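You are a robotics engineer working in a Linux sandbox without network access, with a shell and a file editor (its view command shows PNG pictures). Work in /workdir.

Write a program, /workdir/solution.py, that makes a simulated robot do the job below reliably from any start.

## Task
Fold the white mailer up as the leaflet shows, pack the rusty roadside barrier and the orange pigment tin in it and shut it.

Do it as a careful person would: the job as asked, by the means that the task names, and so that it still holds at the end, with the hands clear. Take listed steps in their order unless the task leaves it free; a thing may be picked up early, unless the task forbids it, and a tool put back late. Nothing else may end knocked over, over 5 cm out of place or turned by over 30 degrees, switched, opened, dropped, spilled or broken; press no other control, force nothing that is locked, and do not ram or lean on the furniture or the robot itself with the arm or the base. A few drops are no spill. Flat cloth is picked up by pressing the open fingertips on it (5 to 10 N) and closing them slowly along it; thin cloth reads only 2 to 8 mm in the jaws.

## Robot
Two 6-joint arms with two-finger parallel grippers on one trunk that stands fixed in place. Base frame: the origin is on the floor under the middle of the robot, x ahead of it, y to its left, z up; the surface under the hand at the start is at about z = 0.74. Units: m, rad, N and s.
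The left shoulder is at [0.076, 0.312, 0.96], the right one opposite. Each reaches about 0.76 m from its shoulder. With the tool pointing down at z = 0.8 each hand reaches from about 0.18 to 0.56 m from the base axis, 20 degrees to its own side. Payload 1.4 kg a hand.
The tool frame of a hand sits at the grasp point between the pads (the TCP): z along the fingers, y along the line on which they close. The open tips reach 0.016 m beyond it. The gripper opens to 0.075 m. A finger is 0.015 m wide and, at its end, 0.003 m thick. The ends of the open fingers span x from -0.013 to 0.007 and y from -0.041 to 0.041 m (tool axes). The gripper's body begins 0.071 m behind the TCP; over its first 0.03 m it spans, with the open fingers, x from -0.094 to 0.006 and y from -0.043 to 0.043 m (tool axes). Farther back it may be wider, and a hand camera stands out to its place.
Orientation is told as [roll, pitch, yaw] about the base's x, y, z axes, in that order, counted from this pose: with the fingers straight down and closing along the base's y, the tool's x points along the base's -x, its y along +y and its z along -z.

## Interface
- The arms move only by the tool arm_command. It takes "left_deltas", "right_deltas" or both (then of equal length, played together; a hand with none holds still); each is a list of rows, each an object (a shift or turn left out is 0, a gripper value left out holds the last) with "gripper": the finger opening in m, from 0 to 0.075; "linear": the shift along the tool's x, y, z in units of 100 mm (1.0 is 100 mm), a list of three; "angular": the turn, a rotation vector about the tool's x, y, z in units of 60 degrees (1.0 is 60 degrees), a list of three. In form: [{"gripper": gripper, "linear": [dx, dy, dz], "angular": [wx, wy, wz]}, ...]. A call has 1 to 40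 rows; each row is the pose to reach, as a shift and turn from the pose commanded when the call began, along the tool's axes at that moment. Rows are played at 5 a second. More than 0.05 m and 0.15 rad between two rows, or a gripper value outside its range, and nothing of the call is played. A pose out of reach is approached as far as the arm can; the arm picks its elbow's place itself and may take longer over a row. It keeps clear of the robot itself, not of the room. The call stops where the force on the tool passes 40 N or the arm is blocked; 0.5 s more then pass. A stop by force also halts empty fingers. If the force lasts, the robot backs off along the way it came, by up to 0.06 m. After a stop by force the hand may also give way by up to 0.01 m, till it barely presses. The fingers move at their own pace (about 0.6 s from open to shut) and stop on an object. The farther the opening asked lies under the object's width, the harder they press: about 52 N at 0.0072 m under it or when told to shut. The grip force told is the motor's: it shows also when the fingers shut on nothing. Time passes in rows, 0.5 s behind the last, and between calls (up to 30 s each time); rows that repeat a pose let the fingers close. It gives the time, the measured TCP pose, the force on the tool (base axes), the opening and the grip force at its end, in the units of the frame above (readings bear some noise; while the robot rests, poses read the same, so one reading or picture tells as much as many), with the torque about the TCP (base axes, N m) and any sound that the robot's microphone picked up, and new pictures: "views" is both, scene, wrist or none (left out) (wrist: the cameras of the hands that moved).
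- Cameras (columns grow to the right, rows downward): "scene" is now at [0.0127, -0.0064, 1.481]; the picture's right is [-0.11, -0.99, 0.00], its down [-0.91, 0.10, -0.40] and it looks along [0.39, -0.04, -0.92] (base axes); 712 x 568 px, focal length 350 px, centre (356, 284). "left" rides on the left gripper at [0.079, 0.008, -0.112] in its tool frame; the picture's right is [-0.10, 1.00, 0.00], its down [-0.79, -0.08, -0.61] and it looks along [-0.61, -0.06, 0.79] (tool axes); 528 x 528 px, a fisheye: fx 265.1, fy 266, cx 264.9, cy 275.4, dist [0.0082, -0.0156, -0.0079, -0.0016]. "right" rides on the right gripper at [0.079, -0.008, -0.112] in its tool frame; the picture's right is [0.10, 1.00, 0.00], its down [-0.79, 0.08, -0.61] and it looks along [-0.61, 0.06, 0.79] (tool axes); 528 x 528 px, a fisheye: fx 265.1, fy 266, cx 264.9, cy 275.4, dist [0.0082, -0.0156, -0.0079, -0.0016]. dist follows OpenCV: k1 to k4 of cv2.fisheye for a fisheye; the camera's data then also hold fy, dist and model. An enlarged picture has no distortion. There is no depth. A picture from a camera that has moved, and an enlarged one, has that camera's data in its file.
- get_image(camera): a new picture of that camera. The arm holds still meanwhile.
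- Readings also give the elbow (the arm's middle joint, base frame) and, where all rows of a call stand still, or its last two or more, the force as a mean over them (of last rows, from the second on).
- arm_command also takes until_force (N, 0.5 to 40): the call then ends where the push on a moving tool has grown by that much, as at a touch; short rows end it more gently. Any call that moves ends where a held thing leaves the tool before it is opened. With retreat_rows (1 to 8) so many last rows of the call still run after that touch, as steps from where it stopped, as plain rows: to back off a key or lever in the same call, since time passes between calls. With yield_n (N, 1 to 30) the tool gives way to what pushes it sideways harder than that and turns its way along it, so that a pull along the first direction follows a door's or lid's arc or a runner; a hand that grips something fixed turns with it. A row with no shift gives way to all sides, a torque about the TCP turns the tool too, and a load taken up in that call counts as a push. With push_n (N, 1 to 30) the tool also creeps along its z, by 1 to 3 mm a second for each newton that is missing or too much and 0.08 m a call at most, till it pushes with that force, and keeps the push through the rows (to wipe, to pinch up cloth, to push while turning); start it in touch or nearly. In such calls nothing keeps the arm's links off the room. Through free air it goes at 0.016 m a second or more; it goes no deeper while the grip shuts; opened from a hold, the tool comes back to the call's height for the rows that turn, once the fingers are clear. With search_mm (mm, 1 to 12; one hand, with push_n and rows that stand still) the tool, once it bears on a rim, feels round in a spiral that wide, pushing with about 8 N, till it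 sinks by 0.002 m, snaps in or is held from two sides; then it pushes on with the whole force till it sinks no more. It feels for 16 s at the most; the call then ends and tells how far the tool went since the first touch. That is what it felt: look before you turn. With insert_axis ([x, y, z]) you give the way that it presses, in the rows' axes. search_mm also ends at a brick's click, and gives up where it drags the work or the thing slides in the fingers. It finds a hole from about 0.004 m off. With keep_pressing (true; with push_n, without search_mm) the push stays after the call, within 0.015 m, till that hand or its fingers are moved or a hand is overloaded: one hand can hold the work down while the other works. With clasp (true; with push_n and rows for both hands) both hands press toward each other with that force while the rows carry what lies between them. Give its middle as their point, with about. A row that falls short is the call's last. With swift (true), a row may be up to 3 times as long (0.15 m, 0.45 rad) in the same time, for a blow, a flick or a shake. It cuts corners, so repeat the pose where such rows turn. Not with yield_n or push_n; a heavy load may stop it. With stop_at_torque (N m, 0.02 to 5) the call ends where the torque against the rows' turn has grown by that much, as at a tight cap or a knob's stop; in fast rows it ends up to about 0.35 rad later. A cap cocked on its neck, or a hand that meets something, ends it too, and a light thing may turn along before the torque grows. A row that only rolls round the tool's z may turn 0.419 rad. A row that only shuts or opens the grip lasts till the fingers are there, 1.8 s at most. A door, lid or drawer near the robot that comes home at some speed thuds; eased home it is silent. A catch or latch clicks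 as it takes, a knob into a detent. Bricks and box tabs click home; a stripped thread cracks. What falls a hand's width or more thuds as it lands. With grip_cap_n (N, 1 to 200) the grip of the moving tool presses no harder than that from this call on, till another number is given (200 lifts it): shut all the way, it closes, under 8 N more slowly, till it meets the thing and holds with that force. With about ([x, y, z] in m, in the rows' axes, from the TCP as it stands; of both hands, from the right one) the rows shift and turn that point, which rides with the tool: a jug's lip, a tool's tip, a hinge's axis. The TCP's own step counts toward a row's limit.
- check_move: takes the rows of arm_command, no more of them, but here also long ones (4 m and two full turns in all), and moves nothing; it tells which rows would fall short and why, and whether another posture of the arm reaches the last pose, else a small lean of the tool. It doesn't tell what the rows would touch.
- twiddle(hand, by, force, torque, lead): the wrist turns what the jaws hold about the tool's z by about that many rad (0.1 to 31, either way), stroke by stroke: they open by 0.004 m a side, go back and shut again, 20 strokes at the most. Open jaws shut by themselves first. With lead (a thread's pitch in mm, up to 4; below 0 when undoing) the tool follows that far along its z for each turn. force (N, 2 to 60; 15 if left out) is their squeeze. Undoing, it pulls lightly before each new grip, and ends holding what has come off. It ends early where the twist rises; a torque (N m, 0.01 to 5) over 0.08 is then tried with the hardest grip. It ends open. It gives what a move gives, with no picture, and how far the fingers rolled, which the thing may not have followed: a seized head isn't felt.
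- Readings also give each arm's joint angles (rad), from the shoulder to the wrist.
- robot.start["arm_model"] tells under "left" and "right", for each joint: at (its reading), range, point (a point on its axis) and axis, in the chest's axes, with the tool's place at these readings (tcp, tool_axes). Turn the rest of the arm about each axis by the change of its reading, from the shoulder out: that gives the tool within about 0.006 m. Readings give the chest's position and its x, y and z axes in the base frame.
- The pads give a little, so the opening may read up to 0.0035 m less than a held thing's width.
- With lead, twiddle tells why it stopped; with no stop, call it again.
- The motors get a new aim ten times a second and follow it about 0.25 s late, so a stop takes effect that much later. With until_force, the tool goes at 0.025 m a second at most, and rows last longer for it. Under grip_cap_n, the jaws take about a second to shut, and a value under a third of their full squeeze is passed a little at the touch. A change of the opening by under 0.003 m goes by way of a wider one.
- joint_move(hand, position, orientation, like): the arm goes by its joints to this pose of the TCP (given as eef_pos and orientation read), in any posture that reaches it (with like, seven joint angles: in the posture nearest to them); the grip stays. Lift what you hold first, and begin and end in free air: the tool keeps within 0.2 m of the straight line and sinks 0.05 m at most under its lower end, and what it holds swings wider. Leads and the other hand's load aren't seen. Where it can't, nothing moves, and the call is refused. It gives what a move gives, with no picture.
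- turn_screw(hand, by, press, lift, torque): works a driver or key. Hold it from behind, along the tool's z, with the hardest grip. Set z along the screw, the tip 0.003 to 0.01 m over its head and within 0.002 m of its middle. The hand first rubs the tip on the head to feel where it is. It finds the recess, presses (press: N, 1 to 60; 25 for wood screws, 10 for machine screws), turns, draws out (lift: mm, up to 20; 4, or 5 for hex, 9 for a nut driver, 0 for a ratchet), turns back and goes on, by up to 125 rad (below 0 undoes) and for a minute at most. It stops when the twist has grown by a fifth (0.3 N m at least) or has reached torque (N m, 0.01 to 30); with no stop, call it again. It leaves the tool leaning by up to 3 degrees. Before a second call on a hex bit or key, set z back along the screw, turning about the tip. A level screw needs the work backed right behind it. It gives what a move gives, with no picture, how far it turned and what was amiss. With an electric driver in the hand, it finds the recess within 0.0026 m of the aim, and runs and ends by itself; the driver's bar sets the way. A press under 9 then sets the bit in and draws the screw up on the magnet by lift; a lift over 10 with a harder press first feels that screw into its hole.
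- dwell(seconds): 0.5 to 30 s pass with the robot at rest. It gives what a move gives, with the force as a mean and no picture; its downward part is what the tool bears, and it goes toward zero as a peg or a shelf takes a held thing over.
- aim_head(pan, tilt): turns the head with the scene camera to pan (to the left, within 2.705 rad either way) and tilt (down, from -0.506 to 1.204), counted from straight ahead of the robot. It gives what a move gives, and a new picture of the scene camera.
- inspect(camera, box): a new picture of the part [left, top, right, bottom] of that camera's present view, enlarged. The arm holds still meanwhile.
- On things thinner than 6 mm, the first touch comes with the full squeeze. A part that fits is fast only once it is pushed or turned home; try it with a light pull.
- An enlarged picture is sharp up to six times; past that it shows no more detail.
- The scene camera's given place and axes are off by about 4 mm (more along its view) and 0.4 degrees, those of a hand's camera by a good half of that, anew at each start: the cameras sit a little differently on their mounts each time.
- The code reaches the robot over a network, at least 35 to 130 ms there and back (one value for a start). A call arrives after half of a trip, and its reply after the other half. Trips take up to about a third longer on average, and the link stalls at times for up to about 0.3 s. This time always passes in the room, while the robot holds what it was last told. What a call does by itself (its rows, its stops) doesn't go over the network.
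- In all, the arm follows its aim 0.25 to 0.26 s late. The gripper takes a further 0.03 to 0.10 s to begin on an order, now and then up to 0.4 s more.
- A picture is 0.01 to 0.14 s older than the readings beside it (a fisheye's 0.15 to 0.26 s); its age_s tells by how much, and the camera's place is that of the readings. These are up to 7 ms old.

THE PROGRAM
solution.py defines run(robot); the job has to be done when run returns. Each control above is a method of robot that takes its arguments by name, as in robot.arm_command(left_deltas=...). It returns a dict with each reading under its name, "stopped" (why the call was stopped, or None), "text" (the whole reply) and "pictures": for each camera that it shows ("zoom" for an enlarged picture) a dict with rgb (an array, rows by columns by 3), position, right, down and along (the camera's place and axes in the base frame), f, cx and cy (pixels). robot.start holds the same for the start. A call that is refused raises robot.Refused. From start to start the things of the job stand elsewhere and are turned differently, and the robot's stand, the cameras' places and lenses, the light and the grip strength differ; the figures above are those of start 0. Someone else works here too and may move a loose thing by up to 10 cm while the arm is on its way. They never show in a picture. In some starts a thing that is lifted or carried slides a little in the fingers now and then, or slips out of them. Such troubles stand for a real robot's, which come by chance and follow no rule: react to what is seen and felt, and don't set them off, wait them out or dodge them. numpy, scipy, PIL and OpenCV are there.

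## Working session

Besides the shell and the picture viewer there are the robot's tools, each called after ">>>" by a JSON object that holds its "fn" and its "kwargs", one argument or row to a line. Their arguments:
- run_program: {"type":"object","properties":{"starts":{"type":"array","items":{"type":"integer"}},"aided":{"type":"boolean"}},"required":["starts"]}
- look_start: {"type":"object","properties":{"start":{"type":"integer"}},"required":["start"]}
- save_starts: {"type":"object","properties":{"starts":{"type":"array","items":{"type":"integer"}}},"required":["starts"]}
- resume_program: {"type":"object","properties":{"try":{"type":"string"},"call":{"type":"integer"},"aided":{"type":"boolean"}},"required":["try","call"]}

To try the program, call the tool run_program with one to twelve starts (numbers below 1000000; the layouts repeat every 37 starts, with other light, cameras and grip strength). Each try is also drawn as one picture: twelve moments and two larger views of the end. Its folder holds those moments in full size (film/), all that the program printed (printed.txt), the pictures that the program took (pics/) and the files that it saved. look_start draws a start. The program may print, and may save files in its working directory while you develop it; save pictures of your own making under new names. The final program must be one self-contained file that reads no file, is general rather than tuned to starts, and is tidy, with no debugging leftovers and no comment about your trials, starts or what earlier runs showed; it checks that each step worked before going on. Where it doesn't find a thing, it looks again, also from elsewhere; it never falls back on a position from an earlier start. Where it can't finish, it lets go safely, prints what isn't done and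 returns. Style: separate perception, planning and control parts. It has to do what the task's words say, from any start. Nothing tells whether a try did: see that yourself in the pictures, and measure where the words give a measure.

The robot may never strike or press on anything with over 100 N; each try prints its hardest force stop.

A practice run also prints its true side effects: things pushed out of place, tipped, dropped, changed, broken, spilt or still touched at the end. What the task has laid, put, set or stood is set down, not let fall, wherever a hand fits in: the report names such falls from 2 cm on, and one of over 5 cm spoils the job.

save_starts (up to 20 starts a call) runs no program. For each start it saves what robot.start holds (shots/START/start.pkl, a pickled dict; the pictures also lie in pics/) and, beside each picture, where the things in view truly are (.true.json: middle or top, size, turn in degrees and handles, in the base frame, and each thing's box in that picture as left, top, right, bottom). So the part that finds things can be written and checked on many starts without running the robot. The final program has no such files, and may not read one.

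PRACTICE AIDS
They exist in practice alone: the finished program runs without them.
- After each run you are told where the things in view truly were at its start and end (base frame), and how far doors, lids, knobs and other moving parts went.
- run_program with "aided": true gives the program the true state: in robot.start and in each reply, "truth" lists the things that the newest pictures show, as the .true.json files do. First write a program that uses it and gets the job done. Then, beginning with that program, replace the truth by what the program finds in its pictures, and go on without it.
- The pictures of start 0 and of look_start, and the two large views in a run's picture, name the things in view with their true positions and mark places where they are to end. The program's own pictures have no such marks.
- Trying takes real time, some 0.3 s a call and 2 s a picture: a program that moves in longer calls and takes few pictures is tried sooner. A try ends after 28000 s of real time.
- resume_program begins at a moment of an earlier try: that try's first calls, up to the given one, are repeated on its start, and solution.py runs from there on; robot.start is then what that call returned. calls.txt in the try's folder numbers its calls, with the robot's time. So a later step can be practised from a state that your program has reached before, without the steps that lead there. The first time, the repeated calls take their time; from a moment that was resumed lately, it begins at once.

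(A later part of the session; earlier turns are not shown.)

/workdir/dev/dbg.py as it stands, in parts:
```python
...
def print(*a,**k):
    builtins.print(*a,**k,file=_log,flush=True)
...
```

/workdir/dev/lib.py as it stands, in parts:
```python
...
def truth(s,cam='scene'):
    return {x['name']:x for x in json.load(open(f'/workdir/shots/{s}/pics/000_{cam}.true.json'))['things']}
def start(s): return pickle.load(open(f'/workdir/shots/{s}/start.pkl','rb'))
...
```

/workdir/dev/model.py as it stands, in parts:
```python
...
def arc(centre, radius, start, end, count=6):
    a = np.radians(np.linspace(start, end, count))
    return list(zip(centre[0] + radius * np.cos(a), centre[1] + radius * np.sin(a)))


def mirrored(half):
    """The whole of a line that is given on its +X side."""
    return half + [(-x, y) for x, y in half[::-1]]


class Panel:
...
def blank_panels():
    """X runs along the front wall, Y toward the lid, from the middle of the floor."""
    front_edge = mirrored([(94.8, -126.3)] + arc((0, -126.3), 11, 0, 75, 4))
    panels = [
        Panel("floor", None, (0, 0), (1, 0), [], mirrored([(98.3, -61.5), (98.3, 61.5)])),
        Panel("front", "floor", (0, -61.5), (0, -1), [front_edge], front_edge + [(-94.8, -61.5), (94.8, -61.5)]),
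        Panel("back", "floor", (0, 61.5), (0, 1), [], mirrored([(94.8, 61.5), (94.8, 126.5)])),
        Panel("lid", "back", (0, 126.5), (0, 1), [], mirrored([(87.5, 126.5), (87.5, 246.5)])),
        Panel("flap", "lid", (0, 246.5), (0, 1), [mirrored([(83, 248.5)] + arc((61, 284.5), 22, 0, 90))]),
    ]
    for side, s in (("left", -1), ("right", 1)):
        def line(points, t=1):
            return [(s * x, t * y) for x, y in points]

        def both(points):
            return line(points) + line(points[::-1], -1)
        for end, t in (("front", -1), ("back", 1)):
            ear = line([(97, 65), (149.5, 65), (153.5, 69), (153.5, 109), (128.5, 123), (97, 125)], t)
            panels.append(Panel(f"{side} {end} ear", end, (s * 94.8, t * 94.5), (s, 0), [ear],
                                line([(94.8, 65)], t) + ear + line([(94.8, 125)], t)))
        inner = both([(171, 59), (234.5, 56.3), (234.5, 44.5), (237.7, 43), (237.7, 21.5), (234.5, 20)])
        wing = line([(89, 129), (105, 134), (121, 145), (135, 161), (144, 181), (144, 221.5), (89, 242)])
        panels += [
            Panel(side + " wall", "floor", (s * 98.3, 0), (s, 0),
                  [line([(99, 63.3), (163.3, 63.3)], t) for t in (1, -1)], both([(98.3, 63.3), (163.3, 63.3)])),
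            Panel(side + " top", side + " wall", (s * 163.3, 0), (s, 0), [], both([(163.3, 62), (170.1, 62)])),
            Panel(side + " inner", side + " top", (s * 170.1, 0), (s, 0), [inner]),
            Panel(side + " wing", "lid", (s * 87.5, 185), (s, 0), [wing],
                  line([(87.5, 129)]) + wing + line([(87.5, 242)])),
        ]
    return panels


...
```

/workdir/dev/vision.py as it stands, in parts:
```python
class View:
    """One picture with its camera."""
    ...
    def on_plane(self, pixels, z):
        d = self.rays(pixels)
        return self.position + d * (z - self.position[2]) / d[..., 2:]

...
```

View /workdir/pics/m.png

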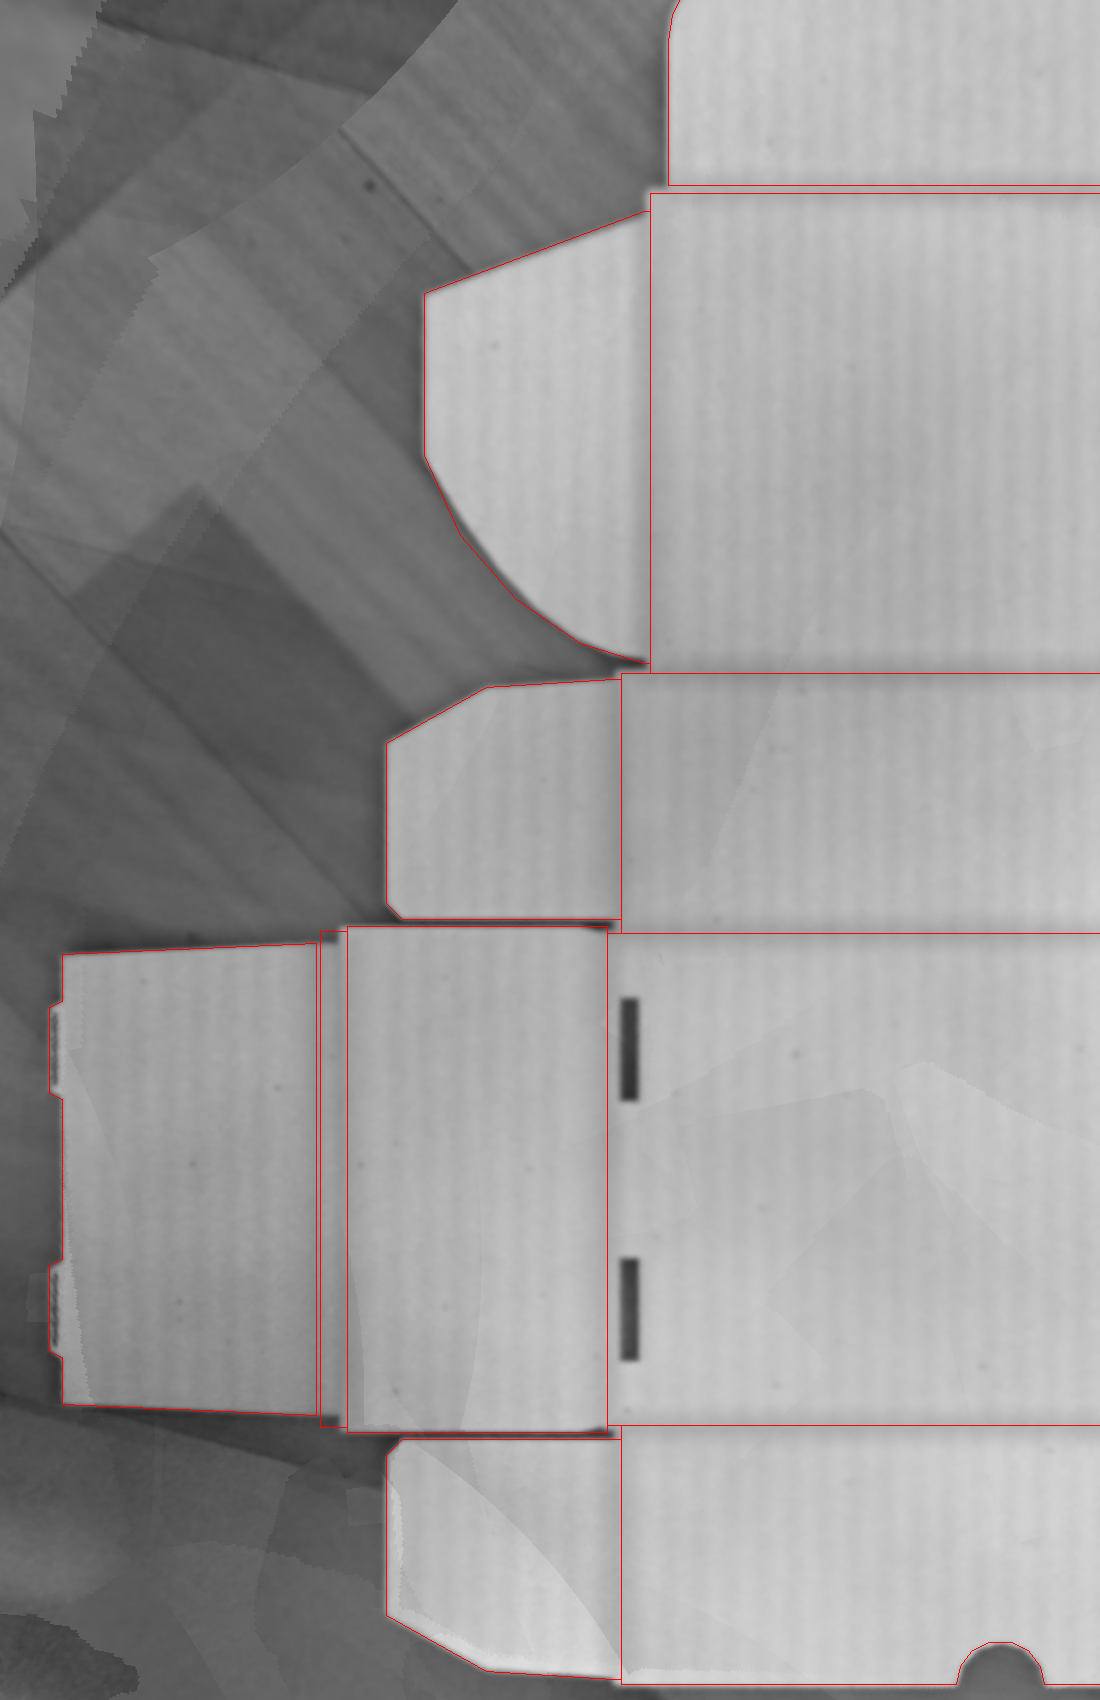

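```bash
cd /workdir; python3 - <<'E'
s=open('dev/model.py').read()
s=s.replace("mirrored([(94.8, -126.3)] + arc((0, -126.3), 11, 0, 75, 4))","mirrored([(94.8, -126.9)] + arc((0, -126.9), 10.8, 0, 75, 4))")
s=s.replace("arc((61, 284.5), 22, 0, 90)","arc((61.1, 285), 22, 0, 90)").replace("(83, 248.5)","(83.1, 248.5)")
s=s.replace("(128.5, 123), (97, 125)]","(128.5, 122.8), (97, 124.8)]")
s=s.replace("inner = both([(171, 59), (234.5, 56.3), (234.5, 44.5), (237.7, 43), (237.7, 21.5), (234.5, 20)])","inner = both([(170.1, 59), (234.7, 56.3)])\n        rim = line([(171, 59), (234.7, 56.3), (234.7, 45)])")
s=s.replace("""(s * 170.1, 0), (s, 0), [inner]),""","""(s * 170.1, 0), (s, 0),
                  [rim, both([(234.7, 19)]), [(x, -y) for x, y in rim]], inner),""")
s=s.replace("[(89, 129), (105, 134), (121, 145), (135, 161), (144, 181), (144, 221.5), (89, 242)]","[(89, 129.5), (104, 134.4), (120, 146.3), (133, 162), (144, 181), (144, 221.2), (89, 241)]")
s=s.replace("both([(163.3, 62), (170.1, 62)])","both([(163.3, 59), (170.1, 59)])")
open('dev/model.py','w').write(s)
E
cat > dev/t8.py <<'E'
exec(open('/workdir/dev/lib.py').read())
st=start(0); v=View(st['pictures']['scene'])
for z in (0.87,0.89): print(z,v.on_plane(np.array([[70,533],[633,464],[100,367],[545,322],[350,342.]]),z).round(3).tolist())
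for s in range(20):
  for c in ('scene','left','right'):
    t=truth(s,c).get('mailer leaflet')
    if t: print(s,t); break
a=View(start(11)['pictures']['left']); im=cv2.resize(Image.open('runs/018_start0/film/'+sorted(os.listdir('runs/018_start0/film'))[-1]).convert('RGB').__array__(),None,fx=1,fy=1)
print(os.listdir('runs/018_start0/film'))
E
python3 dev/t8.py | cut -c1-260
```

```text
0.87 [[-0.073, 0.421, 0.87], [-0.076, -0.43, 0.87], [0.167, 0.42, 0.87], [0.162, -0.368, 0.87], [0.164, -0.012, 0.87]]
0.89 [[-0.07, 0.407, 0.89], [-0.073, -0.416, 0.89], [0.162, 0.406, 0.89], [0.157, -0.356, 0.89], [0.159, -0.012, 0.89]]
2 {'name': 'mailer leaflet', 'centre': [0.687, -0.216, 0.873], 'size': [0.42, 0.193, 0.265], 'yaw': -95.0, 'tilt': 0, 'foot_top_z': [0.74, 1.005], 'box': [353, 120, 521, 237]}Traceback (most recent call last):
  File "/workdir/dev/t8.py", line 8, in <module>
    a=View(start(11)['pictures']['left']); im=cv2.resize(Image.open('runs/018_start0/film/'+sorted(os.listdir('runs/018_start0/film'))[-1]).convert('RGB').__array__(),None,fx=1,fy=1)
                                                         ^^^^^^^^^^^^^^^^^^^^^^^^^^^^^^^^^^^^^^^^^^^^^^^^^^^^^^^^^^^^^^^^^^^^^^^^^^^^^^^^^^^^^^^^^^^^^^^^^^^^^^^^^^^
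AttributeError: 'Image' object has no attribute '__array__'
```

View /workdir/runs/018_start0/film.png

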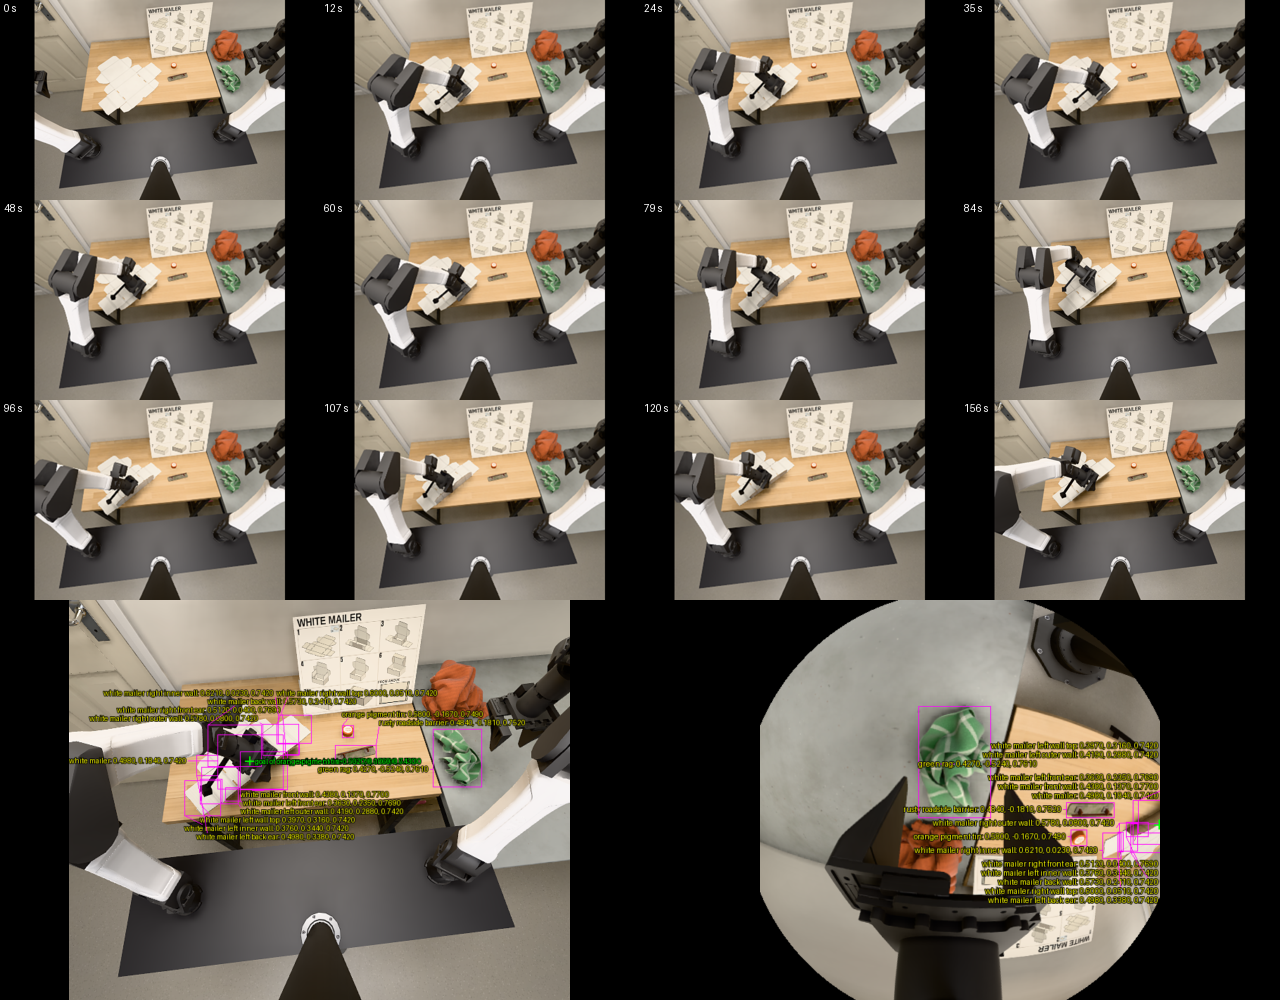

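```bash
cd /workdir; ls; ls dev; wc -l dev/*.py
```

```text
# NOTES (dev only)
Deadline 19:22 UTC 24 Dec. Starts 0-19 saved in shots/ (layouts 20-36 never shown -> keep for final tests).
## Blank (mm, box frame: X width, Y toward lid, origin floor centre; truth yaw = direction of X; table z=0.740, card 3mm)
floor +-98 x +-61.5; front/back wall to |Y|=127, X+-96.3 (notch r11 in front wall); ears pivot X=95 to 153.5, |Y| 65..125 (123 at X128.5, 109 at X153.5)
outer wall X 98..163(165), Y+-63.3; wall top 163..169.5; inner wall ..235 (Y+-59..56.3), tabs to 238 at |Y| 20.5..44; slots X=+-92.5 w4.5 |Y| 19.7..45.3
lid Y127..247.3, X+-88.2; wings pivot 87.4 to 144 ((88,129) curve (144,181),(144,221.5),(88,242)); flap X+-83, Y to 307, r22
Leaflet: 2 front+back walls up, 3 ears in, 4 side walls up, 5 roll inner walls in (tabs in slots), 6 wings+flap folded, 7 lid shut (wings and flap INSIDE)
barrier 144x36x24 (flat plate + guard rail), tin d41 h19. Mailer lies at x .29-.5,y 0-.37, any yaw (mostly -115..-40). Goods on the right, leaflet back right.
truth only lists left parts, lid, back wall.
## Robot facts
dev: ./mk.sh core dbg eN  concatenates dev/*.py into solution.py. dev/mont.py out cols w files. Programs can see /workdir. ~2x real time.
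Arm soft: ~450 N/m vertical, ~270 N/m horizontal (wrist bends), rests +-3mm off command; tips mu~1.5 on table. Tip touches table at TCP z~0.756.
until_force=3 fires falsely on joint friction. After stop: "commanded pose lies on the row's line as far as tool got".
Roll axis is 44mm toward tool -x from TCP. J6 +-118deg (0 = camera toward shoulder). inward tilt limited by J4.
Finger (tool mm): straight edge x=+7; tip x -5..7 at z=+16; 45deg slope to x=-55 at z=-40, curving to x=-95 at z=-55; base z=-68. thickness 3 at tip, 8 at 28mm, 17 at 55, 26 at 75 (outer side). body y+-45, z -71..-100; motor cyl r30 at x=-44; camera cube 25mm at (85,0,-125) on stalk. True tip was ~10mm off reading.
__pycache__
dev
last.sh
mk.sh
pics
pm.sh
runs
shots
solution.py
start0
core.py
dbg.py
e1.py
e2.py
e3.py
e4.py
e5.py
e6.py
e7.py
e8.py
fing.py
lib.py
model.py
mont.py
rect.py
t1.py
t2.py
t3.py
t4.py
t5.py
t6.py
t7.py
t8.py
top.py
util.py
vision.py
  153 dev/core.py
  100 dev/dbg.py
   29 dev/e1.py
   18 dev/e2.py
   39 dev/e3.py
   32 dev/e4.py
   16 dev/e5.py
    8 dev/e6.py
   27 dev/e7.py
   22 dev/e8.py
   15 dev/fing.py
   30 dev/lib.py
  120 dev/model.py
   12 dev/mont.py
   15 dev/rect.py
   15 dev/t1.py
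   19 dev/t2.py
   21 dev/t3.py
   14 dev/t4.py
   25 dev/t5.py
   18 dev/t6.py
   19 dev/t7.py
    9 dev/t8.py
   15 dev/top.py
   20 dev/util.py
  209 dev/vision.py
 1020 total
```

```bash
cd /workdir; cat dev/core.py; cat dev/model.py
```

```text
import numpy as np
import cv2
from scipy.spatial.transform import Rotation

DOWN = np.diag([-1.0, 1.0, -1.0])
UP = np.array([0.0, 0.0, 1.0])
HANDS = ("left", "right")


def unit(v):
    v = np.asarray(v, float)
    return v / np.linalg.norm(v)


def rot(axis, angle):
    return cv2.Rodrigues(unit(axis) * float(angle))[0]


def rotvec(R):
    return Rotation.from_matrix(R).as_rotvec()


def from_rpy(rpy):
    return Rotation.from_euler("xyz", rpy).as_matrix() @ DOWN


def to_rpy(R):
    return Rotation.from_matrix(R @ DOWN).as_euler("xyz")


def tool_frame(z, y):
    z = unit(z)
    y = unit(np.asarray(y, float) - z * np.dot(y, z))
    return np.column_stack([np.cross(y, z), y, z])


class Kinematics:
    """One arm in closed form. Its angles are swing, shoulder, elbow, wrist pitch, wrist yaw and roll."""

    UPPER, FORE, FORE_BEND, WRIST = 0.264, np.hypot(0.245, 0.06), np.arctan2(0.06, 0.245), 0.074
    SHOULDER = np.array([0.02, 0.96])
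    TCP = np.array([0.044, 0.0, 0.1663])
    LOW = np.radians([-145, -88, 2, -88, -88, -118])
    HIGH = np.radians([145, 118, 175, 88, 88, 118])
    STIFFNESS = np.array([80.0, 80.0, 80.0, 10.0, 10.0, 10.0])

    def __init__(self, hand):
        self.side = 1 if hand == "left" else -1
        self.base = np.array([0.06, 0.3 * self.side, 0.0])

    def from_reading(self, angles):
        swing, shoulder, _, elbow, pitch, yaw, roll = angles
        return np.array([-self.side * swing, shoulder, elbow, pitch, self.side * (yaw - np.pi / 2), -self.side * roll])

    def forward(self, q):
        """The TCP, the tool's axes, and a point and the axis of each joint."""
        q = np.asarray(q, float)[..., None]
        swing, shoulder, elbow, pitch, yaw, roll = (q[..., i, :] for i in range(6))
        ahead = np.concatenate([np.cos(swing), np.sin(swing), 0 * swing], -1)
        across = np.cross(UP, ahead)

        def dipped(angle):
            return ahead * np.cos(angle) - UP * np.sin(angle)
        fore = shoulder + elbow - np.pi / 2
        link, back = dipped(fore + pitch), dipped(fore + pitch - np.pi / 2)
        points = [self.base + 0 * ahead, self.base + ahead * self.SHOULDER[0] + UP * self.SHOULDER[1]]
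        points.append(points[-1] + self.UPPER * dipped(shoulder - np.pi / 2))
        points.append(points[-1] + self.FORE * dipped(fore - self.FORE_BEND))
        points += [points[-1] + self.WRIST * link] * 2
        z = link * np.cos(yaw) + across * np.sin(yaw)
        x = -back * np.cos(roll) - np.cross(z, back) * np.sin(roll)
        R = np.stack([x, np.cross(z, x), z], -1)
        axes = [UP + 0 * ahead, across, across, across, back, z]
        return points[-1] + R @ self.TCP, R, np.stack(points, -2), np.stack(axes, -2)

    def inverse(self, p, R):
        """The angles for a pose, and how far (rad) they keep from the limits; below 0 it is out of reach."""
        wrist = p - R @ self.TCP - self.base
        swing = np.arctan2(wrist[..., 1], wrist[..., 0])
        ahead = np.stack([np.cos(swing), np.sin(swing), 0 * swing], -1)
        z = R[..., 2]
        yaw = np.arcsin(np.clip(np.sum(z * np.cross(UP, ahead), -1), -1, 1))
        dip = (np.arctan2(-z[..., 2], np.sum(z * ahead, -1)) + np.pi / 2) % (2 * np.pi) - np.pi / 2
        back = ahead * np.sin(dip)[..., None] + UP * np.cos(dip)[..., None]
        roll = np.arctan2(-np.sum(np.cross(z, back) * R[..., 0], -1), -np.sum(back * R[..., 0], -1))
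        out = np.hypot(wrist[..., 0], wrist[..., 1]) - self.WRIST * np.cos(dip) - self.SHOULDER[0]
        rise = wrist[..., 2] + self.WRIST * np.sin(dip) - self.SHOULDER[1]
        span = np.hypot(out, rise)
        bend = np.arccos(np.clip((span ** 2 - self.UPPER ** 2 - self.FORE ** 2) / (2 * self.UPPER * self.FORE), -1, 1))
        shoulder = np.arctan2(out, rise) - np.arctan2(self.FORE * np.sin(bend), self.UPPER + self.FORE * np.cos(bend))
        elbow = bend + self.FORE_BEND
        q = np.stack([swing, shoulder, elbow, dip - (shoulder + elbow - np.pi / 2), yaw, roll], -1)
        margin = np.minimum(q - self.LOW, self.HIGH - q).min(-1)
        return q, np.minimum(margin, (self.UPPER + self.FORE - 0.004 - span) * 6)


class Arms:
    def __init__(self, robot):
        self.robot = robot
        self.last = robot.start
        self.kin = {h: Kinematics(h) for h in HANDS}
        self.aim = {h: self.pose(h) for h in HANDS}
        self.grip = {h: min(0.075, self.last[h + "_grip_width"]) for h in HANDS}

    def pose(self, h):
        return np.array(self.last[h + "_eef_pos"]), from_rpy(self.last[h + "_orientation"])

    def joints(self, h):
        return self.kin[h].from_reading(self.last[h + "_joint angles"])

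    def force(self, h):
        return np.array(self.last[h + "_force"])

    def jump(self, h, p, R):
        self.last = self.robot.joint_move(hand=h, position=[float(v) for v in p], orientation=[float(v) for v in to_rpy(R)])
        self.aim[h] = (np.array(p, float), R)
        return self.last

    def play(self, rows, **options):
        args = {}
        for h, poses in rows.items():
            p0, R0 = self.aim[h]
            args[h + "_deltas"] = [
                {"gripper": float(g), "linear": (R0.T @ (p - p0) * 10).tolist(),
                 "angular": (rotvec(R0.T @ R) / (np.pi / 3)).tolist()} for p, R, g in poses]
        self.last = self.robot.arm_command(**args, **options)
        for h, poses in rows.items():
            self.aim[h] = self.pose(h) if self.last["stopped"] else poses[-1][:2]
            self.grip[h] = poses[-1][2]
        return self.last

    def move(self, paths, step=0.03, turn=0.12, **options):
        count = max(len(v) for v in paths.values())
        rows = {h: [] for h in paths}
        now = {h: (*self.aim[h], self.grip[h]) for h in paths}
        for i in range(count):
            goal = {}
            for h, path in paths.items():
                w = path[min(i, len(path) - 1)]
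                goal[h] = (np.array(w[0], float), w[1], w[2] if len(w) > 2 else now[h][2])
            spin = {h: rotvec(goal[h][1] @ now[h][1].T) for h in paths}
            n = max(1, *(int(np.ceil(max(np.linalg.norm(goal[h][0] - now[h][0]) / step,
                                         np.linalg.norm(spin[h]) / turn) - 1e-6)) for h in paths))
            for h in paths:
                for s in np.arange(1, n + 1) / n:
                    rows[h].append((now[h][0] + s * (goal[h][0] - now[h][0]),
                                    cv2.Rodrigues(spin[h] * s)[0] @ now[h][1], goal[h][2]))
            now = goal
        total = len(next(iter(rows.values())))
        for i in range(0, total, 40):
            if self.play({h: r[i:i + 40] for h, r in rows.items()}, **options)["stopped"]:
                break
        return self.last

CARD = 0.003


def arc(centre, radius, start, end, count=6):
    a = np.radians(np.linspace(start, end, count))
    return list(zip(centre[0] + radius * np.cos(a), centre[1] + radius * np.sin(a)))


def mirrored(half):
    """The whole of a line that is given on its +X side."""
    return half + [(-x, y) for x, y in half[::-1]]


class Panel:
    """A stiff piece of the blank: its crease and its cut edges, in millimetres on the flat blank."""

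    def __init__(self, name, parent, pivot, outward, cuts, outline=None):
        self.name, self.parent = name, parent
        self.pivot = np.r_[pivot, 0.0] / 1000
        self.outward = np.r_[outward, 0.0]
        self.axis = np.cross(self.outward, UP)
        self.outline = np.array(outline or cuts[0], float) / 1000
        self.cuts = [np.array(c, float) / 1000 for c in cuts]
        self.corner = self.outline.min(0)
        size = np.ceil((self.outline.max(0) - self.corner) * 2000).astype(int) + 1
        self.mask = np.zeros(size[::-1], np.uint8)
        cv2.fillPoly(self.mask, [np.round((self.outline - self.corner) * 2000).astype(np.int32)], 1)

    def holds(self, xy):
        i = np.round((xy - self.corner) * 2000).astype(int)
        inside = ((i >= 0) & (i < self.mask.shape[::-1])).all(-1)
        inside[inside] = self.mask[i[inside][:, 1], i[inside][:, 0]] > 0
        return inside


def blank_panels():
    """X runs along the front wall, Y toward the lid, from the middle of the floor."""
    front_edge = mirrored([(94.8, -126.9)] + arc((0, -126.9), 10.8, 0, 75, 4))
    panels = [
        Panel("floor", None, (0, 0), (1, 0), [], mirrored([(98.3, -61.5), (98.3, 61.5)])),
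        Panel("front", "floor", (0, -61.5), (0, -1), [front_edge], front_edge + [(-94.8, -61.5), (94.8, -61.5)]),
        Panel("back", "floor", (0, 61.5), (0, 1), [], mirrored([(94.8, 61.5), (94.8, 126.5)])),
        Panel("lid", "back", (0, 126.5), (0, 1), [], mirrored([(87.5, 126.5), (87.5, 246.5)])),
        Panel("flap", "lid", (0, 246.5), (0, 1), [mirrored([(83.1, 248.5)] + arc((61.1, 285), 22, 0, 90))]),
    ]
    for side, s in (("left", -1), ("right", 1)):
        def line(points, t=1):
            return [(s * x, t * y) for x, y in points]

        def both(points):
            return line(points) + line(points[::-1], -1)
        for end, t in (("front", -1), ("back", 1)):
            ear = line([(97, 65), (149.5, 65), (153.5, 69), (153.5, 109), (128.5, 122.8), (97, 124.8)], t)
            panels.append(Panel(f"{side} {end} ear", end, (s * 94.8, t * 94.5), (s, 0), [ear],
                                line([(94.8, 65)], t) + ear + line([(94.8, 125)], t)))
        inner = both([(170.1, 59), (234.7, 56.3)])
        rim = line([(171, 59), (234.7, 56.3), (234.7, 45)])
        wing = line([(89, 129.5), (104, 134.4), (120, 146.3), (133, 162), (144, 181), (144, 221.2), (89, 241)])
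        panels += [
            Panel(side + " wall", "floor", (s * 98.3, 0), (s, 0),
                  [line([(99, 63.3), (163.3, 63.3)], t) for t in (1, -1)], both([(98.3, 63.3), (163.3, 63.3)])),
            Panel(side + " top", side + " wall", (s * 163.3, 0), (s, 0), [], both([(163.3, 59), (170.1, 59)])),
            Panel(side + " inner", side + " top", (s * 170.1, 0), (s, 0),
                  [rim, both([(234.7, 19)]), [(x, -y) for x, y in rim]], inner),
            Panel(side + " wing", "lid", (s * 87.5, 185), (s, 0), [wing],
                  line([(87.5, 129)]) + wing + line([(87.5, 242)])),
        ]
    return panels


PANELS = blank_panels()
INDEX = {p.name: i for i, p in enumerate(PANELS)}


def ancestry():
    table = np.zeros((len(PANELS), len(PANELS)), bool)
    for i, p in enumerate(PANELS[1:], 1):
        table[i] = table[INDEX[p.parent]]
        table[i, i] = True
    return table


CARRIED_BY = ancestry()


class Mailer:
    """Where the floor lies and how far each crease is folded."""

    def __init__(self, origin, R, angles=None):
        self.origin, self.R = np.array(origin, float), np.array(R, float)
        self.angles = np.zeros(len(PANELS)) if angles is None else np.array(angles, float)

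    def copy(self):
        return Mailer(self.origin, self.R, self.angles)

    def __getitem__(self, name):
        return float(np.degrees(self.angles[INDEX[name]]))

    def __setitem__(self, name, degrees):
        self.angles[INDEX[name]] = np.radians(degrees)

    def frames(self):
        """For each panel the motion that takes the flat blank's middle plane to where the panel is."""
        frames = [(self.R, self.origin + self.R[:, 2] * CARD / 2)]
        for p, angle in zip(PANELS[1:], self.angles[1:]):
            R, t = frames[INDEX[p.parent]]
            fold = rot(p.axis, angle)
            frames.append((R @ fold, t + R @ (p.pivot - fold @ p.pivot)))
        return frames

    def at(self, x, y, z=0.0):
        return self.origin + self.R @ np.array([x, y, z]) / 1000

    def way(self, x, y, z=0.0):
        return self.R @ np.array([x, y, z], float)

    def on(self, name, x, y, z=0.0):
        R, t = self.frames()[INDEX[name]]
        return t + R @ np.array([x, y, z]) / 1000
```

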